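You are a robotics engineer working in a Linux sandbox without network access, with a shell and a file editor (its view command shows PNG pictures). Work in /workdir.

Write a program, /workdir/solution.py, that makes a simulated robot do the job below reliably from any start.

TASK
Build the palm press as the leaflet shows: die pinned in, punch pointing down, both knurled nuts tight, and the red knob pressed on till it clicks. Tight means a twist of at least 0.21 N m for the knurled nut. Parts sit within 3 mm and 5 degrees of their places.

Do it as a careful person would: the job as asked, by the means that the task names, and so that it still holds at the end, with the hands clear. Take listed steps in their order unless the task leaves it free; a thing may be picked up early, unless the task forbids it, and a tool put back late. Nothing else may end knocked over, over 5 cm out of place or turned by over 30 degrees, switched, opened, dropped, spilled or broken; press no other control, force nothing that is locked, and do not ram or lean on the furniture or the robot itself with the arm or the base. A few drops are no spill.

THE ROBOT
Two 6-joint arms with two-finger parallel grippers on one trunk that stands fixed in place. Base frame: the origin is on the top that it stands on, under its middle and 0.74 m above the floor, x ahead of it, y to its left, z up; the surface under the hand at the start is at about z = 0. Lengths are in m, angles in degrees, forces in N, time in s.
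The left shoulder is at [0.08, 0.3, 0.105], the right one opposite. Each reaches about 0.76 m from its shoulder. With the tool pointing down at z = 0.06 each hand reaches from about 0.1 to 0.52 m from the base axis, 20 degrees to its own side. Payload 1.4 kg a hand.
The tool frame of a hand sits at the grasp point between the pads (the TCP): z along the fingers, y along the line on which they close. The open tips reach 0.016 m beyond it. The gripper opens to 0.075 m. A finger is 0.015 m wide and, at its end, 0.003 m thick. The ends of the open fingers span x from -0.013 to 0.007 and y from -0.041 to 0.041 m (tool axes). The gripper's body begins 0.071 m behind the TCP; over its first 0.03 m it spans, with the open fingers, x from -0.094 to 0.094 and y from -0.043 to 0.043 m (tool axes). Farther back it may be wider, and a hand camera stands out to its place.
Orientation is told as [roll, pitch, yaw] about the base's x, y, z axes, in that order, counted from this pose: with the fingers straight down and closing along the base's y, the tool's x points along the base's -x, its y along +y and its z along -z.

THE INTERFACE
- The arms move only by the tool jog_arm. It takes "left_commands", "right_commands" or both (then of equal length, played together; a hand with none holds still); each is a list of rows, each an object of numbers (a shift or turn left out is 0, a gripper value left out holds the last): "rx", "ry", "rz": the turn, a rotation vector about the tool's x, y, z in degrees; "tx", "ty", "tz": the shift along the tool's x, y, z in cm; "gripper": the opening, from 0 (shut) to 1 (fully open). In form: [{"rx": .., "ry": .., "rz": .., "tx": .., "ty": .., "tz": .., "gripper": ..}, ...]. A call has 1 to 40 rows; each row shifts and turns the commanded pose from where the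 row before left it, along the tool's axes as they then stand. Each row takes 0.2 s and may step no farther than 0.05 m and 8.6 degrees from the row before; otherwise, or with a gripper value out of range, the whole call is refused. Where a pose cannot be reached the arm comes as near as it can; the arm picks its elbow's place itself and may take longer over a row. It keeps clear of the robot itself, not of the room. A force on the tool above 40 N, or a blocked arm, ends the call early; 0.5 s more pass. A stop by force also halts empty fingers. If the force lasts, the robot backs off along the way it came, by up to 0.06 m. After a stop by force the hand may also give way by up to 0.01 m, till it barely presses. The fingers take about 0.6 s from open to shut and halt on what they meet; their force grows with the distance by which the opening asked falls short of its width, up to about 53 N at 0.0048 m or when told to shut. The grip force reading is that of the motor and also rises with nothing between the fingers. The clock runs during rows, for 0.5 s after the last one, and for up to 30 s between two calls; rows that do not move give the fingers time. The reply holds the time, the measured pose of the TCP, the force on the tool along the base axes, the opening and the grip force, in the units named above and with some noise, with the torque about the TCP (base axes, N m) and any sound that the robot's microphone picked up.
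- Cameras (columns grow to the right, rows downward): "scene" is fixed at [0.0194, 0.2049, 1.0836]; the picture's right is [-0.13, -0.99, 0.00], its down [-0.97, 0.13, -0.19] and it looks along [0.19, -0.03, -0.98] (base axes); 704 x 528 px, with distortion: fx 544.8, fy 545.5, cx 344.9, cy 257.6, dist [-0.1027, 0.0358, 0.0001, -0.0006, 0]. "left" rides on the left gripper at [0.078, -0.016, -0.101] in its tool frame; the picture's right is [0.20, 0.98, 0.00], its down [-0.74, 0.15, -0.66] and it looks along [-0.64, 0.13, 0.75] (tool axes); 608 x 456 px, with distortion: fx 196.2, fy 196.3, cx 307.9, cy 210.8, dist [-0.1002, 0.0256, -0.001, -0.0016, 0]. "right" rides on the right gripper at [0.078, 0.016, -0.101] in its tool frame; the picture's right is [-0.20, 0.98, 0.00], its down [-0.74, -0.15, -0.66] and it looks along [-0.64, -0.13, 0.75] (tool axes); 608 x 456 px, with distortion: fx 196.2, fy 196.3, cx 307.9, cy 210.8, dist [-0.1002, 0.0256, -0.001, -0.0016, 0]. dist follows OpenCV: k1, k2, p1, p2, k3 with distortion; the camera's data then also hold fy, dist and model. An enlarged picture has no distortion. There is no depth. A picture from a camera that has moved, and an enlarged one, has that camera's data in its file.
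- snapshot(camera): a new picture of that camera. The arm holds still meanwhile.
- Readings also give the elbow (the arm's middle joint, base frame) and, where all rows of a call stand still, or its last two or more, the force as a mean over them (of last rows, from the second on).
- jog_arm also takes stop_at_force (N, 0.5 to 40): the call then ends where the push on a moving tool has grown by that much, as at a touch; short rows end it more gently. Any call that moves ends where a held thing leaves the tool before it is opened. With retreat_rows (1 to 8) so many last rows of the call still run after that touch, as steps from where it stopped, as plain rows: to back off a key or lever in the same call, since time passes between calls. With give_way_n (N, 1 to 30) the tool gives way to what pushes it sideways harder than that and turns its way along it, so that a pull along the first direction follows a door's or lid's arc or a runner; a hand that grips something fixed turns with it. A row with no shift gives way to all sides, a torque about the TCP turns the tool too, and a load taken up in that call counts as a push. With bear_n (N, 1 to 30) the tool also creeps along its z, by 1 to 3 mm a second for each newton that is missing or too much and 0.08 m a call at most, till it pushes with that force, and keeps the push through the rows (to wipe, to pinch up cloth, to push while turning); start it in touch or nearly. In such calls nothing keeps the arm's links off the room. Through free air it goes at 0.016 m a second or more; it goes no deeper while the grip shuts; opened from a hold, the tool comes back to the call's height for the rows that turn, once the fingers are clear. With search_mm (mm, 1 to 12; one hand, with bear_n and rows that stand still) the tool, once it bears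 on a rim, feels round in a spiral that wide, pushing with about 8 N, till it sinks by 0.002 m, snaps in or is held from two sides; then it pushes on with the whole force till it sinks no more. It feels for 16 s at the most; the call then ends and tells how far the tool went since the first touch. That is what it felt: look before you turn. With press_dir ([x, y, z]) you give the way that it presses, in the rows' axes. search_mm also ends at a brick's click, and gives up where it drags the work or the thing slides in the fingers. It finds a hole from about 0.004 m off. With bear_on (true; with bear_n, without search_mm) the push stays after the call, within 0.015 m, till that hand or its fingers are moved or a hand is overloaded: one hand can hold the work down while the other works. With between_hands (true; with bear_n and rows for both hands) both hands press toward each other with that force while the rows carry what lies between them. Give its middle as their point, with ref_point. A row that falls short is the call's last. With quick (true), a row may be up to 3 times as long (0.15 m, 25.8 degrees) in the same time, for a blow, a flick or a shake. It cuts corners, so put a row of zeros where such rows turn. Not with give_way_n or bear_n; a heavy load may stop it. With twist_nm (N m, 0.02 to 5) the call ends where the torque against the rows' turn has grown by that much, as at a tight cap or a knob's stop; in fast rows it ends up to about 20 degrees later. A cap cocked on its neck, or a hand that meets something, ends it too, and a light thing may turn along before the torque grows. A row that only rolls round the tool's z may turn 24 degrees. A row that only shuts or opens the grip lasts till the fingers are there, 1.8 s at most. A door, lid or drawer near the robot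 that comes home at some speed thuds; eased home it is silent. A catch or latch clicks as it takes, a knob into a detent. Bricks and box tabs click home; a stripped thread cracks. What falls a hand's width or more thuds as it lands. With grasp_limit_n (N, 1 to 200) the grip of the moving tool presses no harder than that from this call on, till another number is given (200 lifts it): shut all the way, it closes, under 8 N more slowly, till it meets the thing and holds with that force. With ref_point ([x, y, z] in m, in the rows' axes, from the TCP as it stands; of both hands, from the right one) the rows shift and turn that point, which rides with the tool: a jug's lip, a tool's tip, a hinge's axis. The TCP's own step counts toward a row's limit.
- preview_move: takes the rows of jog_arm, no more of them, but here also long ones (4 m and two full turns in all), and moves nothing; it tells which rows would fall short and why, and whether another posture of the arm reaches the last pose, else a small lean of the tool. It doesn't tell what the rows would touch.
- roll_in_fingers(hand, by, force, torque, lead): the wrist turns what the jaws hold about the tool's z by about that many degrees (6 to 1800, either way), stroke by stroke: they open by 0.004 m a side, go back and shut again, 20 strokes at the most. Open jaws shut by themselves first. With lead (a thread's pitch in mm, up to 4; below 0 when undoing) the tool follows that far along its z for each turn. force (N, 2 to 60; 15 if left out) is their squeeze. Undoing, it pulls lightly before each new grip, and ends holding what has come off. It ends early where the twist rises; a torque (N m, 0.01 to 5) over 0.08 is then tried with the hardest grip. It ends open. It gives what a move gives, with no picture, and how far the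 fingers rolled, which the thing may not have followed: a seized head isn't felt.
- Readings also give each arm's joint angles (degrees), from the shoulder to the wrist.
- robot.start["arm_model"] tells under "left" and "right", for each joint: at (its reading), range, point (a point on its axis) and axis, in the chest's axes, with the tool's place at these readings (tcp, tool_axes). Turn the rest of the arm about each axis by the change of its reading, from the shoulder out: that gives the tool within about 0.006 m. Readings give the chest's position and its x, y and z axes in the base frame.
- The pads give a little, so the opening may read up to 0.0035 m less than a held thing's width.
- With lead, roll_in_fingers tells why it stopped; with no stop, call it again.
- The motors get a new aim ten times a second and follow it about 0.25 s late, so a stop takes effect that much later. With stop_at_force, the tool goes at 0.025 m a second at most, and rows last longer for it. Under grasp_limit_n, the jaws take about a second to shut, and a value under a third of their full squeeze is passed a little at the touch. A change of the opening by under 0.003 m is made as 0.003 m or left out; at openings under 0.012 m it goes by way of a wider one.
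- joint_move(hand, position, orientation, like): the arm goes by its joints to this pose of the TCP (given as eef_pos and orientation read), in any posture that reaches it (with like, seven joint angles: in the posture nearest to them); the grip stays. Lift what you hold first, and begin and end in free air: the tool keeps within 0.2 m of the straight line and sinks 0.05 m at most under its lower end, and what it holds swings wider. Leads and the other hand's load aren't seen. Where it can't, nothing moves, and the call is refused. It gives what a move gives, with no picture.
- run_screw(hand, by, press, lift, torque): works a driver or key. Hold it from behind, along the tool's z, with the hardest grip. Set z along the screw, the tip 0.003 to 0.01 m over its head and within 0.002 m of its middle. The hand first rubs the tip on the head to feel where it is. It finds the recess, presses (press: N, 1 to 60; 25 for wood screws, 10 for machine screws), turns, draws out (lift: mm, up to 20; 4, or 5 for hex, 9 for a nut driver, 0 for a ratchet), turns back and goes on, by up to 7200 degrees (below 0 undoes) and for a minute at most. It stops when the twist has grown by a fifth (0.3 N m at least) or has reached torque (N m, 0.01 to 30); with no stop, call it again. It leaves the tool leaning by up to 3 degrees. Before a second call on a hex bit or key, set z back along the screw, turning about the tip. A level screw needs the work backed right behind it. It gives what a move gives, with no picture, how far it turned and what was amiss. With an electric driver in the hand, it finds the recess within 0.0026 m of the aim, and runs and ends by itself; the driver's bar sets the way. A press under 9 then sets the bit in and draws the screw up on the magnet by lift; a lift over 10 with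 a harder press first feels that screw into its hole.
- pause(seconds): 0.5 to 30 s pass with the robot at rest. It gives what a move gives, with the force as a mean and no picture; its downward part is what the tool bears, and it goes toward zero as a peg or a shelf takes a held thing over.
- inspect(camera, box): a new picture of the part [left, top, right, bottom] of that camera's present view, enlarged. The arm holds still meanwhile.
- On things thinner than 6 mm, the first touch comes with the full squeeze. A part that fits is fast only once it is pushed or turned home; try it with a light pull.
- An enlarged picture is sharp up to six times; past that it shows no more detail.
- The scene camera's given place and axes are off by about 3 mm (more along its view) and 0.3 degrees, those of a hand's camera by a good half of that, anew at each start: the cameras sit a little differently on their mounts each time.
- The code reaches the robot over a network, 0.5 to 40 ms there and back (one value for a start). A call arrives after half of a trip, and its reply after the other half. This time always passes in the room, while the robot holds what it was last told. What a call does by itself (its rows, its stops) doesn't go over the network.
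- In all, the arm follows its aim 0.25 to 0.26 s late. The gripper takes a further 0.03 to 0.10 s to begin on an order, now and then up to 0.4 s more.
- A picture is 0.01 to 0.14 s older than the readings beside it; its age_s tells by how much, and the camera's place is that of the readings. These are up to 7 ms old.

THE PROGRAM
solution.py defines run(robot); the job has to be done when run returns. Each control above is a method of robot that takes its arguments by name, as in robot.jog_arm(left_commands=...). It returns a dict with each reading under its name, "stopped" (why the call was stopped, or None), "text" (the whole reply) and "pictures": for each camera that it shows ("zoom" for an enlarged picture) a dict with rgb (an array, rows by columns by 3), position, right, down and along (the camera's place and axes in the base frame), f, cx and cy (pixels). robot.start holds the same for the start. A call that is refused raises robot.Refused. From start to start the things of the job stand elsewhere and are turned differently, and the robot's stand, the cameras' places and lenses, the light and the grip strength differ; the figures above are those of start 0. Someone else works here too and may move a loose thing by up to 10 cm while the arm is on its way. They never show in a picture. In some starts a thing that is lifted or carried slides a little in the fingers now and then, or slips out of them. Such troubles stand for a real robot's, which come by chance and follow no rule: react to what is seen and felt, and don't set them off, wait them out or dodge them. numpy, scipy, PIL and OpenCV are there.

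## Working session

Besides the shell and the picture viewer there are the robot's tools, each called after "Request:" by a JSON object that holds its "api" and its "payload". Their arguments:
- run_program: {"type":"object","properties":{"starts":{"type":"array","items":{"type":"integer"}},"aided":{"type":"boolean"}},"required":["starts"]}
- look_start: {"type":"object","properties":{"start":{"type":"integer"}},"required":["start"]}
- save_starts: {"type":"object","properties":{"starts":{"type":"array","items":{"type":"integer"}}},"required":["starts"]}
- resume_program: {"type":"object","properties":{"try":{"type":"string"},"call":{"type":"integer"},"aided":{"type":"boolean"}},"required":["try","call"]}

Start 0 reads:
t: 0.0
left_eef_pos: [0.399, 0.2945, 0.1181]
left_orientation: [-0.7, 0.2, 0.1]
left_contact_force: [0.4, -0.7, 0.0]
left_torque: [0.01, 0.03, 0.01]
left_finger_gap: 0.0751
left_grip_force: 0.1
left_joint angles: [0.5, 25.1, 0.0, 75.4, 79.7, 89.3, 0.6]
left_elbow: [0.192, 0.299, 0.3441]
right_eef_pos: [0.3966, -0.2947, 0.1292]
right_orientation: [0.5, 1.5, -0.1]
right_contact_force: [-0.1, 0.3, -0.3]
right_torque: [0.01, 0.02, -0.01]
right_finger_gap: 0.0751
right_grip_force: 0.0
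right_joint angles: [0.5, 26.1, 0.0, 71.7, 83.7, 89.5, 0.7]
right_elbow: [0.1959, -0.2989, 0.342]
chest position: [0.0, 0.0001, 0.1049]
chest axes: [[1.0, 0.0, 0.0], [0.0, 1.0, 0.0], [0.0, 0.0, 1.0]]
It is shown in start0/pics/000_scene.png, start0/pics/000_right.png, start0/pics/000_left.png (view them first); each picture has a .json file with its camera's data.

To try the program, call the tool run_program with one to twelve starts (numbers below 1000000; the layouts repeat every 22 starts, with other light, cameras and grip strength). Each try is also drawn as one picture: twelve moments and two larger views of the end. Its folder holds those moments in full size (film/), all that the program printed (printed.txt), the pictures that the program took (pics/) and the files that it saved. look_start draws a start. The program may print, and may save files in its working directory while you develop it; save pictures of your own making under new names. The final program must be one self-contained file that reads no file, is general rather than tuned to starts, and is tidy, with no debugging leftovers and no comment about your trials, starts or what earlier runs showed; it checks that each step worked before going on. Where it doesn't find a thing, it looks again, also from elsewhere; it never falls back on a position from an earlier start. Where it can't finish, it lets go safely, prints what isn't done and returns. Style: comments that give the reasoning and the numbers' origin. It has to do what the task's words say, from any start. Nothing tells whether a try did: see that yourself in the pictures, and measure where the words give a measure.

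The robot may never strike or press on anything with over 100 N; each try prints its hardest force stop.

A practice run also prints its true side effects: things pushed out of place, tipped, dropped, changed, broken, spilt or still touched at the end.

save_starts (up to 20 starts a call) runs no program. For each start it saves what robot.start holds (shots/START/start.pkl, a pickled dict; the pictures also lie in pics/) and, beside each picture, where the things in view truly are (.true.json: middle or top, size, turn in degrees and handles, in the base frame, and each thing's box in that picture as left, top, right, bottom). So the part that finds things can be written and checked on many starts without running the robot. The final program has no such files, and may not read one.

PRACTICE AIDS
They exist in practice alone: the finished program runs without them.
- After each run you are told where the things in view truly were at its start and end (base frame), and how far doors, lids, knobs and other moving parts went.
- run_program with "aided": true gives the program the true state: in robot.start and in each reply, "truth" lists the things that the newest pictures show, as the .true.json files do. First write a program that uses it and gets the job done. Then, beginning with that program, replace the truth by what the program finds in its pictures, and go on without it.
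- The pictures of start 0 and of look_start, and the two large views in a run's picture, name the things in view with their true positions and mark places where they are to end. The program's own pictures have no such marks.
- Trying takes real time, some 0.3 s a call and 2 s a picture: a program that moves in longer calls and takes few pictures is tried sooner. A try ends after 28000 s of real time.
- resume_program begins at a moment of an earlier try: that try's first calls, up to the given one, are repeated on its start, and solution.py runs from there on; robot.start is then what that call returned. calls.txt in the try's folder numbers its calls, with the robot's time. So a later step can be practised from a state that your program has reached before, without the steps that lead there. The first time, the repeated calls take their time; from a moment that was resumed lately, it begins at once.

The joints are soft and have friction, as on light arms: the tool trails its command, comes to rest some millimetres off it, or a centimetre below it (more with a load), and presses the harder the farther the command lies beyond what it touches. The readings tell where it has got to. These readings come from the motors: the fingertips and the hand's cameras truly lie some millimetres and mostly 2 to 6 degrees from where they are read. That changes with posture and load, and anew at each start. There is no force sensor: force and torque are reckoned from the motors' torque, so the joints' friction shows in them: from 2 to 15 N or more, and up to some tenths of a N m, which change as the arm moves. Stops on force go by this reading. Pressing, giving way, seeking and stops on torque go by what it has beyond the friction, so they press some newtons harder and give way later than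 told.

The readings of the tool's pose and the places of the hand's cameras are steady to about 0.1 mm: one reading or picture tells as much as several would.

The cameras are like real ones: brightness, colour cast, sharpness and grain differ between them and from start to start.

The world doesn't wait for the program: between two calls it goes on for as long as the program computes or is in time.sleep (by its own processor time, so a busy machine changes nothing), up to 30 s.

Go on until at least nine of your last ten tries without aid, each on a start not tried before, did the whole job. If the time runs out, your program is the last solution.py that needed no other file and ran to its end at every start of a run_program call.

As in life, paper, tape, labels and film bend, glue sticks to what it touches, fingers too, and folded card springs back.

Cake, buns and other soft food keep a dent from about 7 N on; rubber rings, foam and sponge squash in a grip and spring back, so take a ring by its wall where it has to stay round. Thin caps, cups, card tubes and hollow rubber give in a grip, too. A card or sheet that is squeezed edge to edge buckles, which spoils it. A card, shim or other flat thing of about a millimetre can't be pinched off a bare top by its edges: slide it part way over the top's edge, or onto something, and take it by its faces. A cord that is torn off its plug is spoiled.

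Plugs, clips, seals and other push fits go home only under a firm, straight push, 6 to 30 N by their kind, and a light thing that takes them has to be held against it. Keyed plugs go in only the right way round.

```bash
cd /workdir; ls -laR . | head -50; nproc; free -g; python3 -V; cat start0/pics/*.json
```

```text
.:
total 16
drwxr-xr-x  4 agent agent 4096 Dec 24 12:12 .
drwxr-xr-x 22 root  root  4096 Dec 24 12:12 ..
drwxr-xr-x  2 agent agent 4096 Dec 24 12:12 pics
drwxr-xr-x  3 agent agent 4096 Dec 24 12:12 start0

./pics:
total 8
drwxr-xr-x 2 agent agent 4096 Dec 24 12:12 .
drwxr-xr-x 4 agent agent 4096 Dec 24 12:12 ..

./start0:
total 12
drwxr-xr-x 3 agent agent 4096 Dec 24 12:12 .
drwxr-xr-x 4 agent agent 4096 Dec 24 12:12 ..
drwxr-xr-x 2 agent agent 4096 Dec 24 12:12 pics

./start0/pics:
total 1244
drwxr-xr-x 2 agent agent   4096 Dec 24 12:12 .
drwxr-xr-x 3 agent agent   4096 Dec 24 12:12 ..
-rw-r--r-- 1 agent agent    275 Jan  1  1970 000_left.json
-rw-r--r-- 1 agent agent 387984 Jan  1  1970 000_left.png
-rw-r--r-- 1 agent agent    278 Jan  1  1970 000_right.json
-rw-r--r-- 1 agent agent 328273 Jan  1  1970 000_right.png
-rw-r--r-- 1 agent agent    277 Jan  1  1970 000_scene.json
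-rw-r--r-- 1 agent agent 528582 Jan  1  1970 000_scene.png
2
               total        used        free      shared  buff/cache   available
Mem:               3           0           3           0           0           3
Swap:              0           0           0
Python 3.13.15
{"position": [0.3212, 0.2796, 0.22], "right": [-0.2041, 0.9789, -0.0098], "down": [0.7411, 0.161, 0.6518], "along": [0.6396, 0.1257, -0.7583], "f": 196.2, "cx": 307.9, "cy": 210.8, "fy": 196.3, "dist": [-0.1002, 0.0256, -0.001, -0.0016, 0], "model": "radial", "age_s": 0.028}{"position": [0.3214, -0.2787, 0.2323], "right": [0.2053, 0.9787, 0.0039], "down": [0.7549, -0.1608, 0.6359], "along": [0.623, -0.1276, -0.7717], "f": 196.2, "cx": 307.9, "cy": 210.8, "fy": 196.3, "dist": [-0.1002, 0.0256, -0.001, -0.0016, 0], "model": "radial", "age_s": 0.035}{"position": [0.0194, 0.2049, 1.0836], "right": [-0.132, -0.9912, 0.0], "down": [-0.9728, 0.1296, -0.1918], "along": [0.1901, -0.0253, -0.9814], "f": 544.8, "cx": 344.9, "cy": 257.6, "fy": 545.5, "dist": [-0.1027, 0.0358, 0.0001, -0.0006, 0], "model": "radial", "age_s": 0.039}
```

View /workdir/start0/pics/000_scene.png

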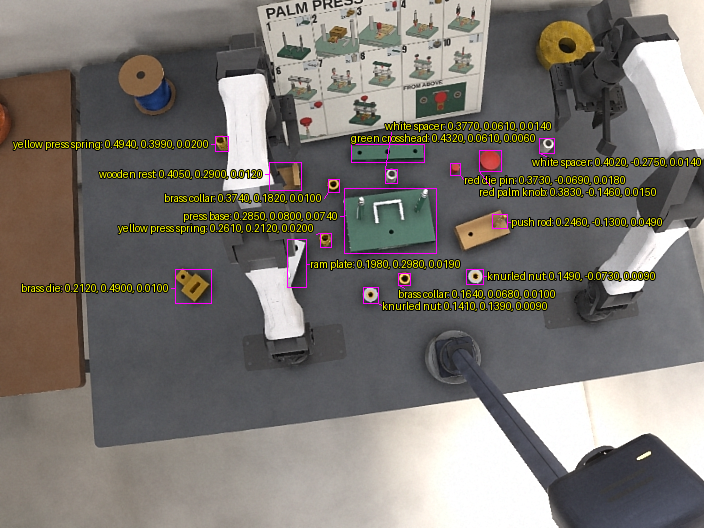

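View /workdir/start0/pics/000_right.png

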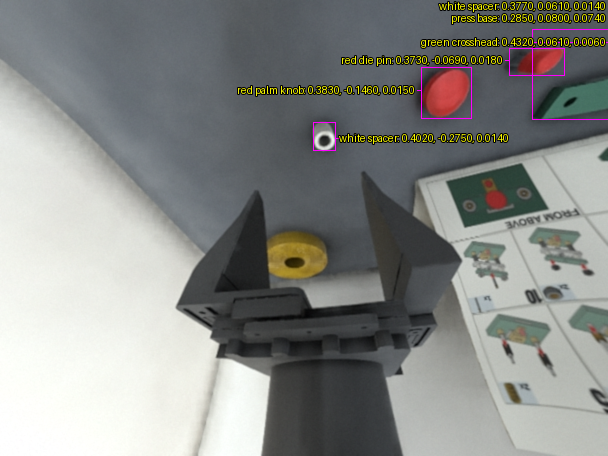

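View /workdir/start0/pics/000_left.png

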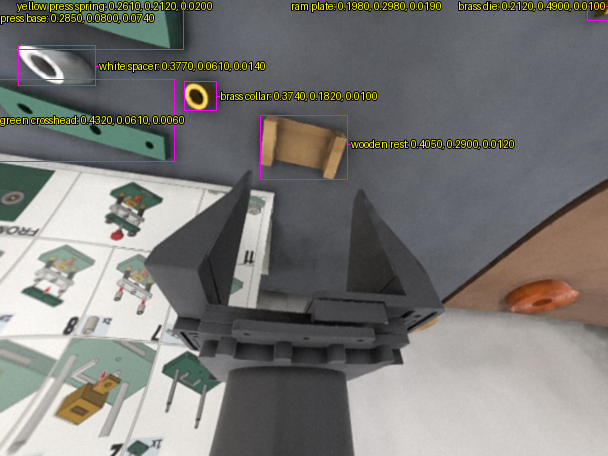

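Request:
{"api": "save_starts", "payload": {"starts": [0,1,2,3,4,5,6,7,8,9,10,11,12,13,14,15,16,17,18,19]}}

```text
shots/0: start.pkl, pics/000_scene.true.json, pics/000_right.true.json, pics/000_left.true.json
shots/1: start.pkl, pics/000_scene.true.json, pics/000_right.true.json, pics/000_left.true.json
shots/2: start.pkl, pics/000_scene.true.json, pics/000_right.true.json, pics/000_left.true.json
shots/3: start.pkl, pics/000_scene.true.json, pics/000_right.true.json, pics/000_left.true.json
shots/4: start.pkl, pics/000_scene.true.json, pics/000_right.true.json, pics/000_left.true.json
shots/5: start.pkl, pics/000_scene.true.json, pics/000_right.true.json, pics/000_left.true.json
shots/6: start.pkl, pics/000_scene.true.json, pics/000_right.true.json, pics/000_left.true.json
shots/7: start.pkl, pics/000_scene.true.json, pics/000_right.true.json, pics/000_left.true.json
shots/8: start.pkl, pics/000_scene.true.json, pics/000_right.true.json, pics/000_left.true.json
shots/9: start.pkl, pics/000_scene.true.json, pics/000_right.true.json, pics/000_left.true.json
shots/10: start.pkl, pics/000_scene.true.json, pics/000_right.true.json, pics/000_left.true.json
shots/11: start.pkl, pics/000_scene.true.json, pics/000_right.true.json, pics/000_left.true.json
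shots/12: start.pkl, pics/000_scene.true.json, pics/000_right.true.json, pics/000_left.true.json
shots/13: start.pkl, pics/000_scene.true.json, pics/000_right.true.json, pics/000_left.true.json
shots/14: start.pkl, pics/000_scene.true.json, pics/000_right.true.json, pics/000_left.true.json
shots/15: start.pkl, pics/000_scene.true.json, pics/000_right.true.json, pics/000_left.true.json
shots/16: start.pkl, pics/000_scene.true.json, pics/000_right.true.json, pics/000_left.true.json
shots/17: start.pkl, pics/000_scene.true.json, pics/000_right.true.json, pics/000_left.true.json
shots/18: start.pkl, pics/000_scene.true.json, pics/000_right.true.json, pics/000_left.true.json
shots/19: start.pkl, pics/000_scene.true.json, pics/000_right.true.json, pics/000_left.true.json
```

Request:
{"api": "save_starts", "payload": {"starts": [20,21,22,23]}}

```text
shots/20: start.pkl, pics/000_scene.true.json, pics/000_right.true.json, pics/000_left.true.json
shots/21: start.pkl, pics/000_scene.true.json, pics/000_right.true.json, pics/000_left.true.json
shots/22: start.pkl, pics/000_scene.true.json, pics/000_right.true.json, pics/000_left.true.json
shots/23: start.pkl, pics/000_scene.true.json, pics/000_right.true.json, pics/000_left.true.json
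```

```bash
cd /workdir; ls -la shots/0 shots/0/pics; cat shots/0/pics/000_scene.true.json; python3 -c "
import pickle
s=pickle.load(open('shots/0/start.pkl','rb'))
for k,v in s.items():
    if k=='pictures':
        for c,p in v.items():
            print(c,{kk:(vv if kk!='rgb' else vv.shape) for kk,vv in p.items()})
    else: print(k,repr(v))
"; pip list 2>/dev/null
```

```text
shots/0:
total 2732
drwxr-xr-x  3 agent agent    4096 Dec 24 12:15 .
drwxr-xr-x 26 agent agent    4096 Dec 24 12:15 ..
drwxr-xr-x  2 agent agent    4096 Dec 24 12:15 pics
-rw-r--r--  1 agent agent 2783582 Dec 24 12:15 start.pkl

shots/0/pics:
total 1256
drwxr-xr-x 2 agent agent   4096 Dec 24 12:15 .
drwxr-xr-x 3 agent agent   4096 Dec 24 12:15 ..
-rw-r--r-- 1 agent agent    275 Jan  1  1970 000_left.json
-rw-r--r-- 1 agent agent 391116 Jan  1  1970 000_left.png
-rw-r--r-- 1 agent agent   2521 Jan  1  1970 000_left.true.json
-rw-r--r-- 1 agent agent    278 Jan  1  1970 000_right.json
-rw-r--r-- 1 agent agent 331024 Jan  1  1970 000_right.png
-rw-r--r-- 1 agent agent   2463 Jan  1  1970 000_right.true.json
-rw-r--r-- 1 agent agent    277 Jan  1  1970 000_scene.json
-rw-r--r-- 1 agent agent 525762 Jan  1  1970 000_scene.png
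-rw-r--r-- 1 agent agent   2758 Jan  1  1970 000_scene.true.json
{"time_s": 0.0, "things": [{"name": "brass die", "centre": [0.212, 0.49, 0.01], "size": [0.044, 0.068, 0.02], "yaw": 134.0, "tilt": 0, "foot_top_z": [0.0, 0.02], "box": [175, 269, 211, 303]}, {"name": "red die pin", "centre": [0.373, -0.069, 0.018], "size": [0.016, 0.016, 0.035], "yaw": -87.0, "tilt": 0, "foot_top_z": [0.0, 0.035], "box": [450, 163, 460, 175]}, {"name": "ram plate", "centre": [0.198, 0.298, 0.019], "size": [0.15, 0.032, 0.038], "yaw": 155.0, "tilt": 0, "foot_top_z": [0.0, 0.038], "box": [287, 239, 306, 287]}, {"name": "green crosshead", "centre": [0.432, 0.061, 0.006], "size": [0.15, 0.03, 0.012], "yaw": -96.0, "tilt": 0, "foot_top_z": [0.0, 0.012], "box": [351, 144, 424, 162]}, {"name": "push rod", "centre": [0.246, -0.13, 0.049], "size": [0.01, 0.01, 0.085], "yaw": -77.0, "tilt": 0, "foot_top_z": [0.006, 0.091], "box": [492, 214, 507, 228]}, {"name": "brass collar", "centre": [0.164, 0.068, 0.01], "size": [0.022, 0.021, 0.02], "yaw": 163.0, "tilt": 0, "foot_top_z": [0.0, 0.02], "box": [398, 273, 410, 285]}, {"name": "yellow press spring", "centre": [0.494, 0.399, 0.02], "size": [0.021, 0.02, 0.04], "yaw": -162.0, "tilt": 0, "foot_top_z": [0.0, 0.04], "box": [215, 136, 228, 151]}, {"name": "white spacer", "centre": [0.402, -0.275, 0.014], "size": [0.022, 0.021, 0.028], "yaw": -38.0, "tilt": 0, "foot_top_z": [0.0, 0.028], "box": [539, 138, 554, 153]}, {"name": "brass collar", "centre": [0.374, 0.182, 0.01], "size": [0.022, 0.021, 0.02], "yaw": -120.0, "tilt": 0, "foot_top_z": [0.0, 0.02], "box": [328, 179, 339, 192]}, {"name": "yellow press spring", "centre": [0.261, 0.212, 0.02], "size": [0.021, 0.02, 0.04], "yaw": -46.0, "tilt": 0, "foot_top_z": [0.0, 0.04], "box": [320, 233, 331, 247]},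 {"name": "white spacer", "centre": [0.377, 0.061, 0.014], "size": [0.022, 0.021, 0.028], "yaw": 76.0, "tilt": 0, "foot_top_z": [0.0, 0.028], "box": [385, 169, 397, 183]}, {"name": "red palm knob", "centre": [0.383, -0.146, 0.015], "size": [0.042, 0.042, 0.03], "yaw": 59.0, "tilt": 0, "foot_top_z": [0.0, 0.03], "box": [479, 150, 501, 171]}, {"name": "knurled nut", "centre": [0.141, 0.139, 0.009], "size": [0.029, 0.028, 0.018], "yaw": 172.0, "tilt": 0, "foot_top_z": [0.0, 0.018], "box": [363, 287, 378, 303]}, {"name": "knurled nut", "centre": [0.149, -0.073, 0.009], "size": [0.029, 0.028, 0.018], "yaw": 158.0, "tilt": 0, "foot_top_z": [0.0, 0.018], "box": [466, 269, 483, 284]}, {"name": "wooden rest", "centre": [0.405, 0.29, 0.012], "size": [0.084, 0.048, 0.024], "yaw": -90.0, "tilt": 0, "foot_top_z": [0.0, 0.024], "box": [269, 162, 301, 190]}, {"name": "press base", "centre": [0.285, 0.08, 0.074], "size": [0.17, 0.11, 0.148], "yaw": -90.0, "tilt": 0, "foot_top_z": [0.0, 0.148], "box": [344, 188, 436, 253]}]}stopped None
text 't: 0.0\nleft_eef_pos: [0.399, 0.2945, 0.1181]\nleft_orientation: [-0.7, 0.2, 0.1]\nleft_contact_force: [0.4, -0.7, 0.0]\nleft_torque: [0.01, 0.03, 0.01]\nleft_finger_gap: 0.0751\nleft_grip_force: 0.1\nleft_joint angles: [0.5, 25.1, 0.0, 75.4, 79.7, 89.3, 0.6]\nleft_elbow: [0.192, 0.299, 0.3441]\nright_eef_pos: [0.3966, -0.2947, 0.1292]\nright_orientation: [0.5, 1.5, -0.1]\nright_contact_force: [-0.1, 0.3, -0.3]\nright_torque: [0.01, 0.02, -0.01]\nright_finger_gap: 0.0751\nright_grip_force: 0.0\nright_joint angles: [0.5, 26.1, 0.0, 71.7, 83.7, 89.5, 0.7]\nright_elbow: [0.1959, -0.2989, 0.342]\nchest position: [0.0, 0.0001, 0.1049]\nchest axes: [[1.0, 0.0, 0.0], [0.0, 1.0, 0.0], [0.0, 0.0, 1.0]]'
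t 0.0
left_eef_pos [0.399, 0.2945, 0.1181]
left_orientation [-0.7, 0.2, 0.1]
left_contact_force [0.4, -0.7, 0.0]
left_torque [0.01, 0.03, 0.01]
left_finger_gap 0.0751
left_grip_force 0.1
left_joint angles [0.5, 25.1, 0.0, 75.4, 79.7, 89.3, 0.6]
left_elbow [0.192, 0.299, 0.3441]
right_eef_pos [0.3966, -0.2947, 0.1292]
right_orientation [0.5, 1.5, -0.1]
right_contact_force [-0.1, 0.3, -0.3]
right_torque [0.01, 0.02, -0.01]
right_finger_gap 0.0751
right_grip_force 0.0
right_joint angles [0.5, 26.1, 0.0, 71.7, 83.7, 89.5, 0.7]
right_elbow [0.1959, -0.2989, 0.342]
chest position [0.0, 0.0001, 0.1049]
chest axes [[1.0, 0.0, 0.0], [0.0, 1.0, 0.0], [0.0, 0.0, 1.0]]
scene {'position': array([0.0194, 0.2049, 1.0836]), 'right': array([-0.132 , -0.9912,  0.    ]), 'down': array([-0.9728,  0.1296, -0.1918]), 'along': array([ 0.1901, -0.0253, -0.9814]), 'f': 544.8, 'cx': 344.9, 'cy': 257.6, 'fy': 545.5, 'dist': array([-1.027e-01,  3.580e-02,  1.000e-04, -6.000e-04,  0.000e+00]), 'model': 'radial', 'age_s': 0.039, 'rgb': (528, 704, 3)}
right {'position': array([ 0.3214, -0.2787,  0.2323]), 'right': array([0.2053, 0.9787, 0.0039]), 'down': array([ 0.7549, -0.1608,  0.6359]), 'along': array([ 0.623 , -0.1276, -0.7717]), 'f': 196.2, 'cx': 307.9, 'cy': 210.8, 'fy': 196.3, 'dist': array([-0.1002,  0.0256, -0.001 , -0.0016,  0.    ]), 'model': 'radial', 'age_s': 0.035, 'rgb': (456, 608, 3)}
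left {'position': array([0.3212, 0.2796, 0.22  ]), 'right': array([-0.2041,  0.9789, -0.0098]), 'down': array([0.7411, 0.161 , 0.6518]), 'along': array([ 0.6396,  0.1257, -0.7583]), 'f': 196.2, 'cx': 307.9, 'cy': 210.8, 'fy': 196.3, 'dist': array([-0.1002,  0.0256, -0.001 , -0.0016,  0.    ]), 'model': 'radial', 'age_s': 0.028, 'rgb': (456, 608, 3)}
arm_model {'left': {'at': [0.54, 25.13, 0.0, 75.42, 79.69, 89.34, 0.6], 'range': [[-148.0, 173.0], [-88.0, 118.0], [0.0, 0.0], [2.0, 175.0], [-88.0, 88.0], [2.0, 178.0], [-118.0, 118.0]], 'point': [[0.06, 0.3, -0.0409], [0.08, 0.2998, 0.0], [0.08, 0.2998, 0.0], [0.1921, 0.2987, 0.2391], [0.4439, 0.2964, 0.2532], [0.4831, 0.296, 0.179], [0.4435, 0.296, 0.1439]], 'axis': [[0.0, 0.0, -1.0], [0.0093, 1.0, 0.0], [0.0, 0.0, 0.0], [0.0093, 1.0, 0.0], [0.0093, 1.0, 0.0], [1.0, -0.0093, -0.0041], [0.0042, 0.0114, 0.9999]], 'slides': [False, False, False, False, False, False, False], 'tcp': [0.3989, 0.2945, 0.0131], 'tool_axes': [[-1.0, -0.0011, 0.0042], [-0.0011, 0.9999, -0.0114], [-0.0042, -0.0114, -0.9999]]}, 'right': {'at': [0.55, 26.08, 0.0, 71.74, 83.68, 89.5, 0.66], 'range': [[-148.0, 173.0], [-88.0, 118.0], [0.0, 0.0], [2.0, 175.0], [-88.0, 88.0], [2.0, 178.0], [-118.0, 118.0]], 'point': [[0.06, -0.3, -0.0409], [0.08, -0.2998, 0.0], [0.08, -0.2998, 0.0], [0.196, -0.2987, 0.2372], [0.4469, -0.2963, 0.2633], [0.4845, -0.296, 0.1883], [0.444, -0.296, 0.154]], 'axis': [[0.0, 0.0, 1.0], [-0.0095, 1.0, 0.0], [0.0, 0.0, 0.0], [-0.0095, 1.0, 0.0], [-0.0095, 1.0, 0.0], [-0.9996, -0.0095, 0.0262], [-0.0262, 0.0085, -0.9996]], 'slides': [False, False, False, False, False, False, False], 'tcp': [0.3966, -0.2948, 0.0242], 'tool_axes': [[-0.9997, 0.0021, 0.0263], [0.0023, 1.0, 0.0085], [-0.0262, 0.0085, -0.9996]]}}
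```

```bash
cd /workdir; mkdir -p dev view; python3 -c "
import cv2,numpy as np
for k in range(0,24,6):
    ims=[cv2.imread(f'shots/{i}/pics/000_scene.png') for i in range(k,k+6)]
    for i,im in enumerate(ims): cv2.putText(im,str(k+i),(10,500),0,1.2,(0,0,255),2)
    cv2.imwrite(f'view/m{k}.png',np.vstack([np.hstack(ims[:3]),np.hstack(ims[3:])]))
"
cat > solution.py <<'E'
import numpy as np
def run(robot):
    print([m for m in dir(robot) if not m.startswith('_')])
    r=robot.inspect(camera='scene',box=[250,0,500,150])
    print(r['text']); print({k:(v if k!='rgb' else v.shape) for k,v in r['pictures']['zoom'].items()})
    for b in ([255,0,375,90],[340,0,460,90],[380,0,500,90],[255,50,375,140],[340,50,460,140],[380,40,500,130],[335,175,450,262],[165,260,225,305],[440,140,520,200],[445,200,525,260],[345,260,425,320],[265,225,345,295]):
        r=robot.inspect(camera='scene',box=b)
E
```

```text
(no output)
```

Request:
{"api": "run_program", "payload": {"starts": [0], "aided": true}}

```text
start 0: the program ran to its end; ended at 1 s after 13 calls; force stops 0; side effects: none; picture: runs/003_start0/film.png
truly, at the start (base frame, m): brass die middle [0.212, 0.49, 0.01], turned 134.0 degrees; red die pin middle [0.373, -0.069, 0.018], turned -87.0 degrees; ram plate middle [0.198, 0.298, 0.019], turned 155.0 degrees; green crosshead middle [0.432, 0.061, 0.006], turned -96.0 degrees; push rod middle [0.246, -0.13, 0.049], turned -77.0 degrees; brass collar middle [0.164, 0.068, 0.01], turned 163.0 degrees; yellow press spring middle [0.494, 0.399, 0.02], turned -162.0 degrees; white spacer middle [0.402, -0.275, 0.014], turned -38.0 degrees; brass collar middle [0.374, 0.182, 0.01], turned -120.0 degrees; yellow press spring middle [0.261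, 0.212, 0.02], turned -46.0 degrees; white spacer middle [0.377, 0.061, 0.014], turned 76.0 degrees; red palm knob middle [0.383, -0.146, 0.015], turned 59.0 degrees; knurled nut middle [0.141, 0.139, 0.009], turned 172.0 degrees; knurled nut middle [0.149, -0.073, 0.009], turned 158.0 degrees; wooden rest middle [0.405, 0.29, 0.012], turned -90.0 degrees; press base middle [0.285, 0.08, 0.074], turned -90.0 degrees
truly, at the end (base frame, m): brass die middle [0.212, 0.49, 0.01], turned 134.0 degrees; red die pin middle [0.373, -0.069, 0.018], turned -87.0 degrees; ram plate middle [0.198, 0.298, 0.019], turned 155.0 degrees; green crosshead middle [0.432, 0.061, 0.006], turned -96.0 degrees; push rod middle [0.246, -0.13, 0.049], turned -77.0 degrees; brass collar middle [0.164, 0.068, 0.01], turned 163.0 degrees; yellow press spring middle [0.494, 0.399, 0.02], turned -162.0 degrees; white spacer middle [0.402, -0.275, 0.014], turned -38.0 degrees; brass collar middle [0.374, 0.182, 0.01], turned -120.0 degrees; yellow press spring middle [0.261, 0.212, 0.02], turned -46.0 degrees; white spacer middle [0.377, 0.061, 0.014], turned 76.0 degrees; red palm knob middle [0.383, -0.146, 0.015], turned 59.0 degrees; knurled nut middle [0.141, 0.139, 0.009], turned 172.0 degrees; knurled nut middle [0.149, -0.073, 0.009], turned 158.0 degrees; wooden rest middle [0.405, 0.29, 0.012], turned -90.0 degrees; press base middle [0.285, 0.08, 0.074], turned -90.0 degrees
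['Refused', 'start']
2.74 times; it has an f, cx and cy of its own
{'position': array([0.0194, 0.2049, 1.0836]), 'right': array([-0.132 , -0.9912,  0.    ]), 'down': array([-0.9728,  0.1296, -0.1918]), 'along': array([ 0.1901, -0.0253, -0.9814]), 'f': 1491.0, 'cx': 265.9, 'cy': 772.9, 'age_s': 0.042, 'rgb': (525, 704, 3)}
```

View /workdir/view/m0.png

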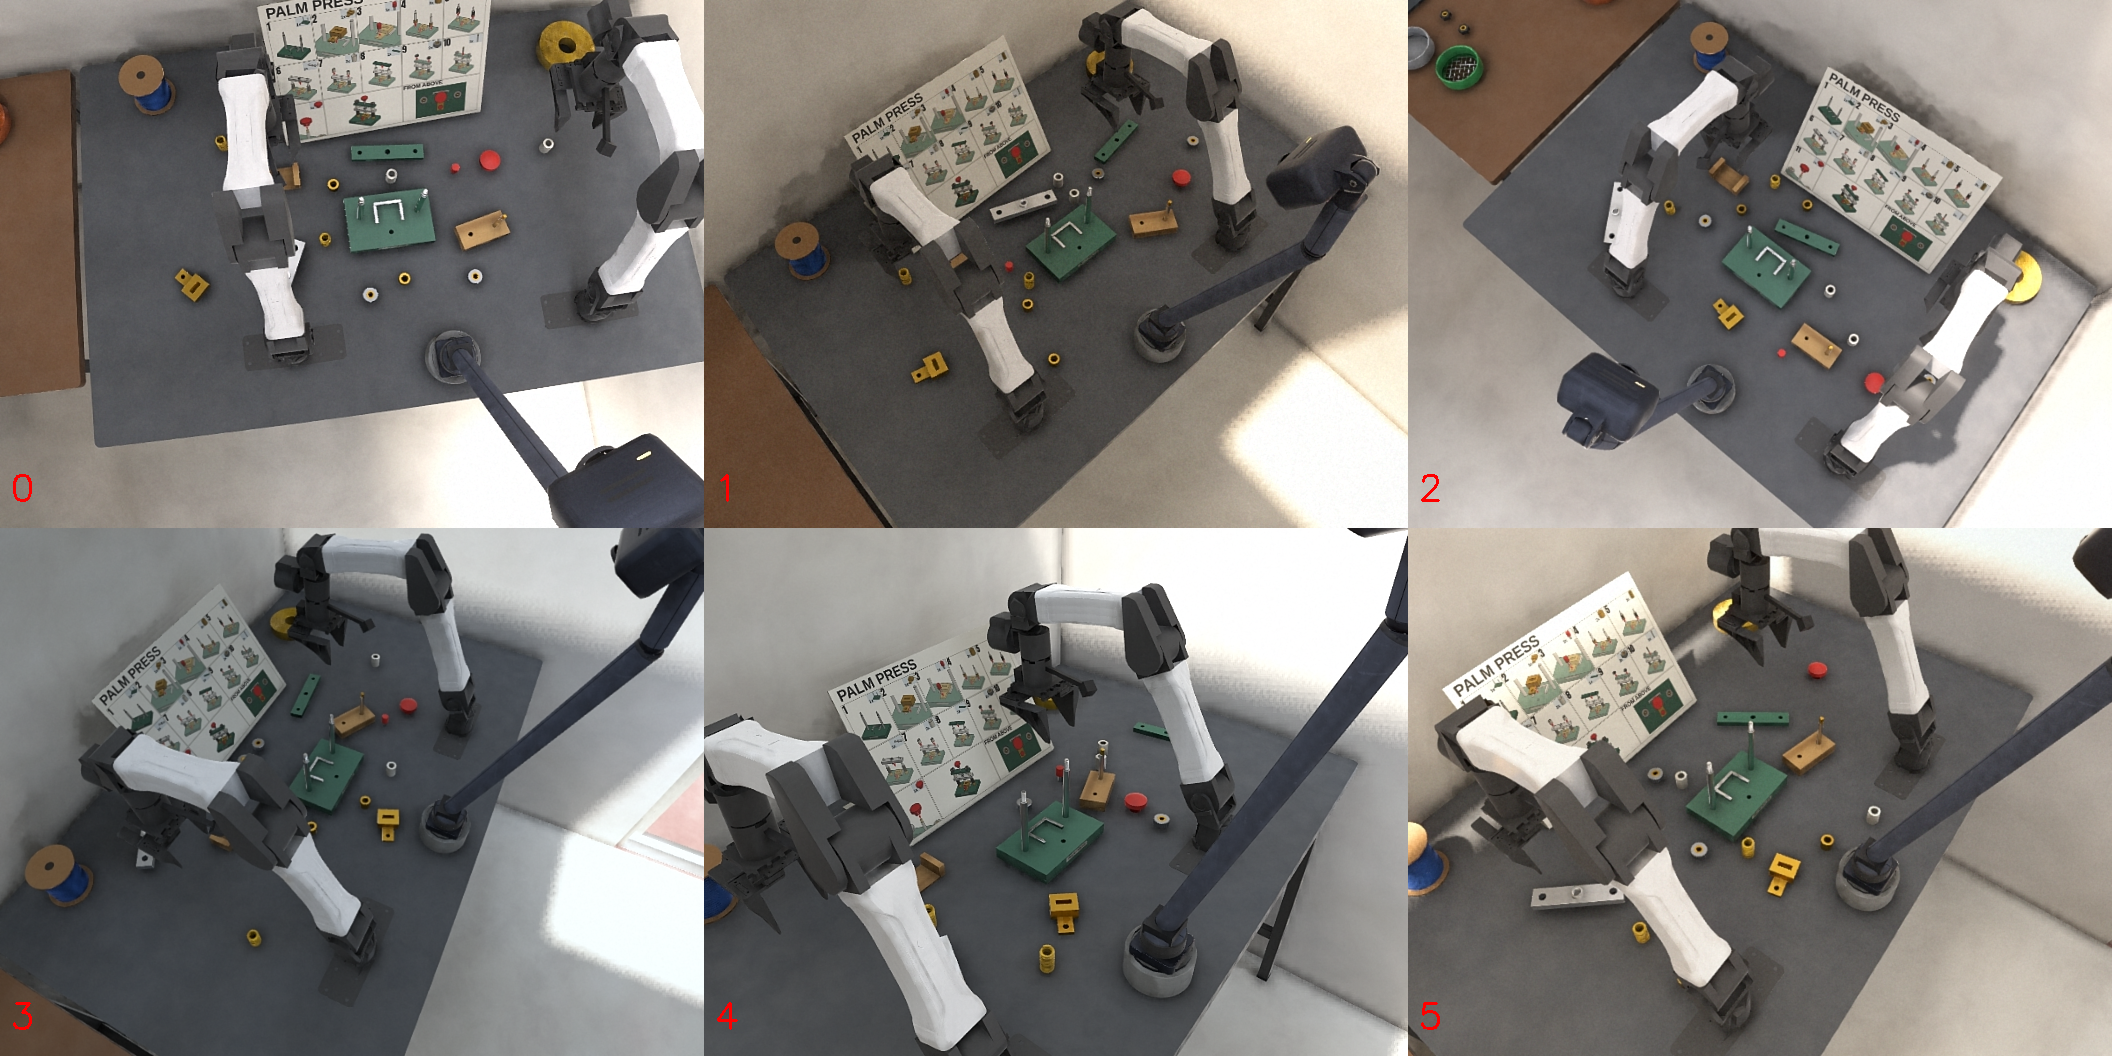

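```bash
cd /workdir; ls -R runs/003_start0; cat runs/003_start0/calls.txt
```

```text
runs/003_start0:
calls.txt
film
film.png
pics
printed.txt
solution.py

runs/003_start0/film:
00_0s.png
01_0s.png
02_0s.png
03_0s.png
04_0s.png
05_0s.png
06_1s.png
07_1s.png
08_1s.png
09_1s.png
10_1s.png
11_1s.png

runs/003_start0/pics:
000_left.json
000_left.png
000_right.json
000_right.png
000_scene.json
000_scene.png
001_zoom.json
001_zoom.png
002_zoom.json
002_zoom.png
003_zoom.json
003_zoom.png
004_zoom.json
004_zoom.png
005_zoom.json
005_zoom.png
006_zoom.json
006_zoom.png
007_zoom.json
007_zoom.png
008_zoom.json
008_zoom.png
009_zoom.json
009_zoom.png
010_zoom.json
010_zoom.png
011_zoom.json
011_zoom.png
012_zoom.json
012_zoom.png
013_zoom.json
013_zoom.png
1 0.1 s inspect
2 0.1 s inspect
3 0.2 s inspect
4 0.2 s inspect
5 0.3 s inspect
6 0.3 s inspect
7 0.4 s inspect
8 0.5 s inspect
9 0.5 s inspect
10 0.6 s inspect
11 0.6 s inspect
12 0.7 s inspect
13 0.7 s inspect
```

View /workdir/runs/003_start0/pics/001_zoom.png

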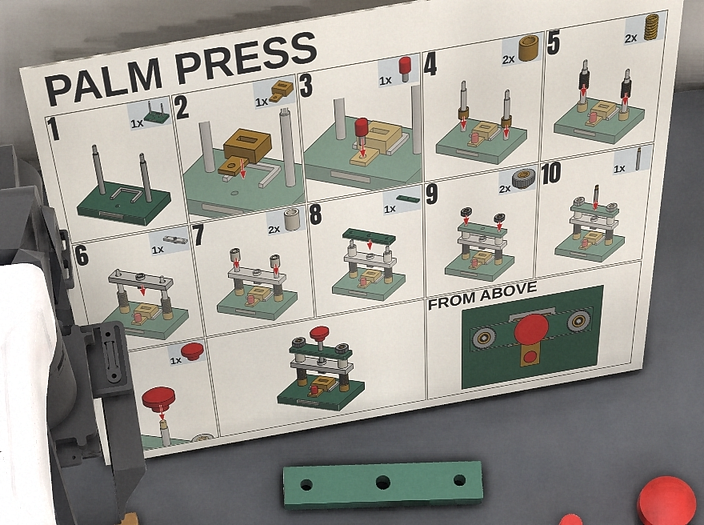

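```bash
cd /workdir; cat > dev/mont.py <<'E'
import cv2,numpy as np,sys
def mont(paths,out,cols=3,w=None,label=True):
    ims=[cv2.imread(p) if isinstance(p,str) else p for p in paths]
    if w: ims=[cv2.resize(im,(w,int(im.shape[0]*w/im.shape[1])),interpolation=cv2.INTER_AREA if w<im.shape[1] else cv2.INTER_CUBIC) for im in ims]
    H=max(i.shape[0] for i in ims);W=max(i.shape[1] for i in ims)
    rows=(len(ims)+cols-1)//cols
    o=np.zeros((rows*H,cols*W,3),np.uint8)
    for k,im in enumerate(ims):
        im=im.copy()
        if label and isinstance(paths[k],str): cv2.putText(im,paths[k].split('/')[-1][:-4],(4,14),0,0.5,(255,0,255),1)
        o[k//cols*H:k//cols*H+im.shape[0],k%cols*W:k%cols*W+im.shape[1]]=im
    cv2.imwrite(out,o)
if __name__=='__main__':
    mont(sys.argv[4:],sys.argv[1],int(sys.argv[2]),int(sys.argv[3]) or None)
E
python3 dev/mont.py view/a.png 3 0 runs/003_start0/pics/00[2-7]_zoom.png;python3 dev/mont.py view/b.png 3 0 runs/003_start0/pics/00[89]_zoom.png runs/003_start0/pics/01*_zoom.png
```

```text
(no output)
```

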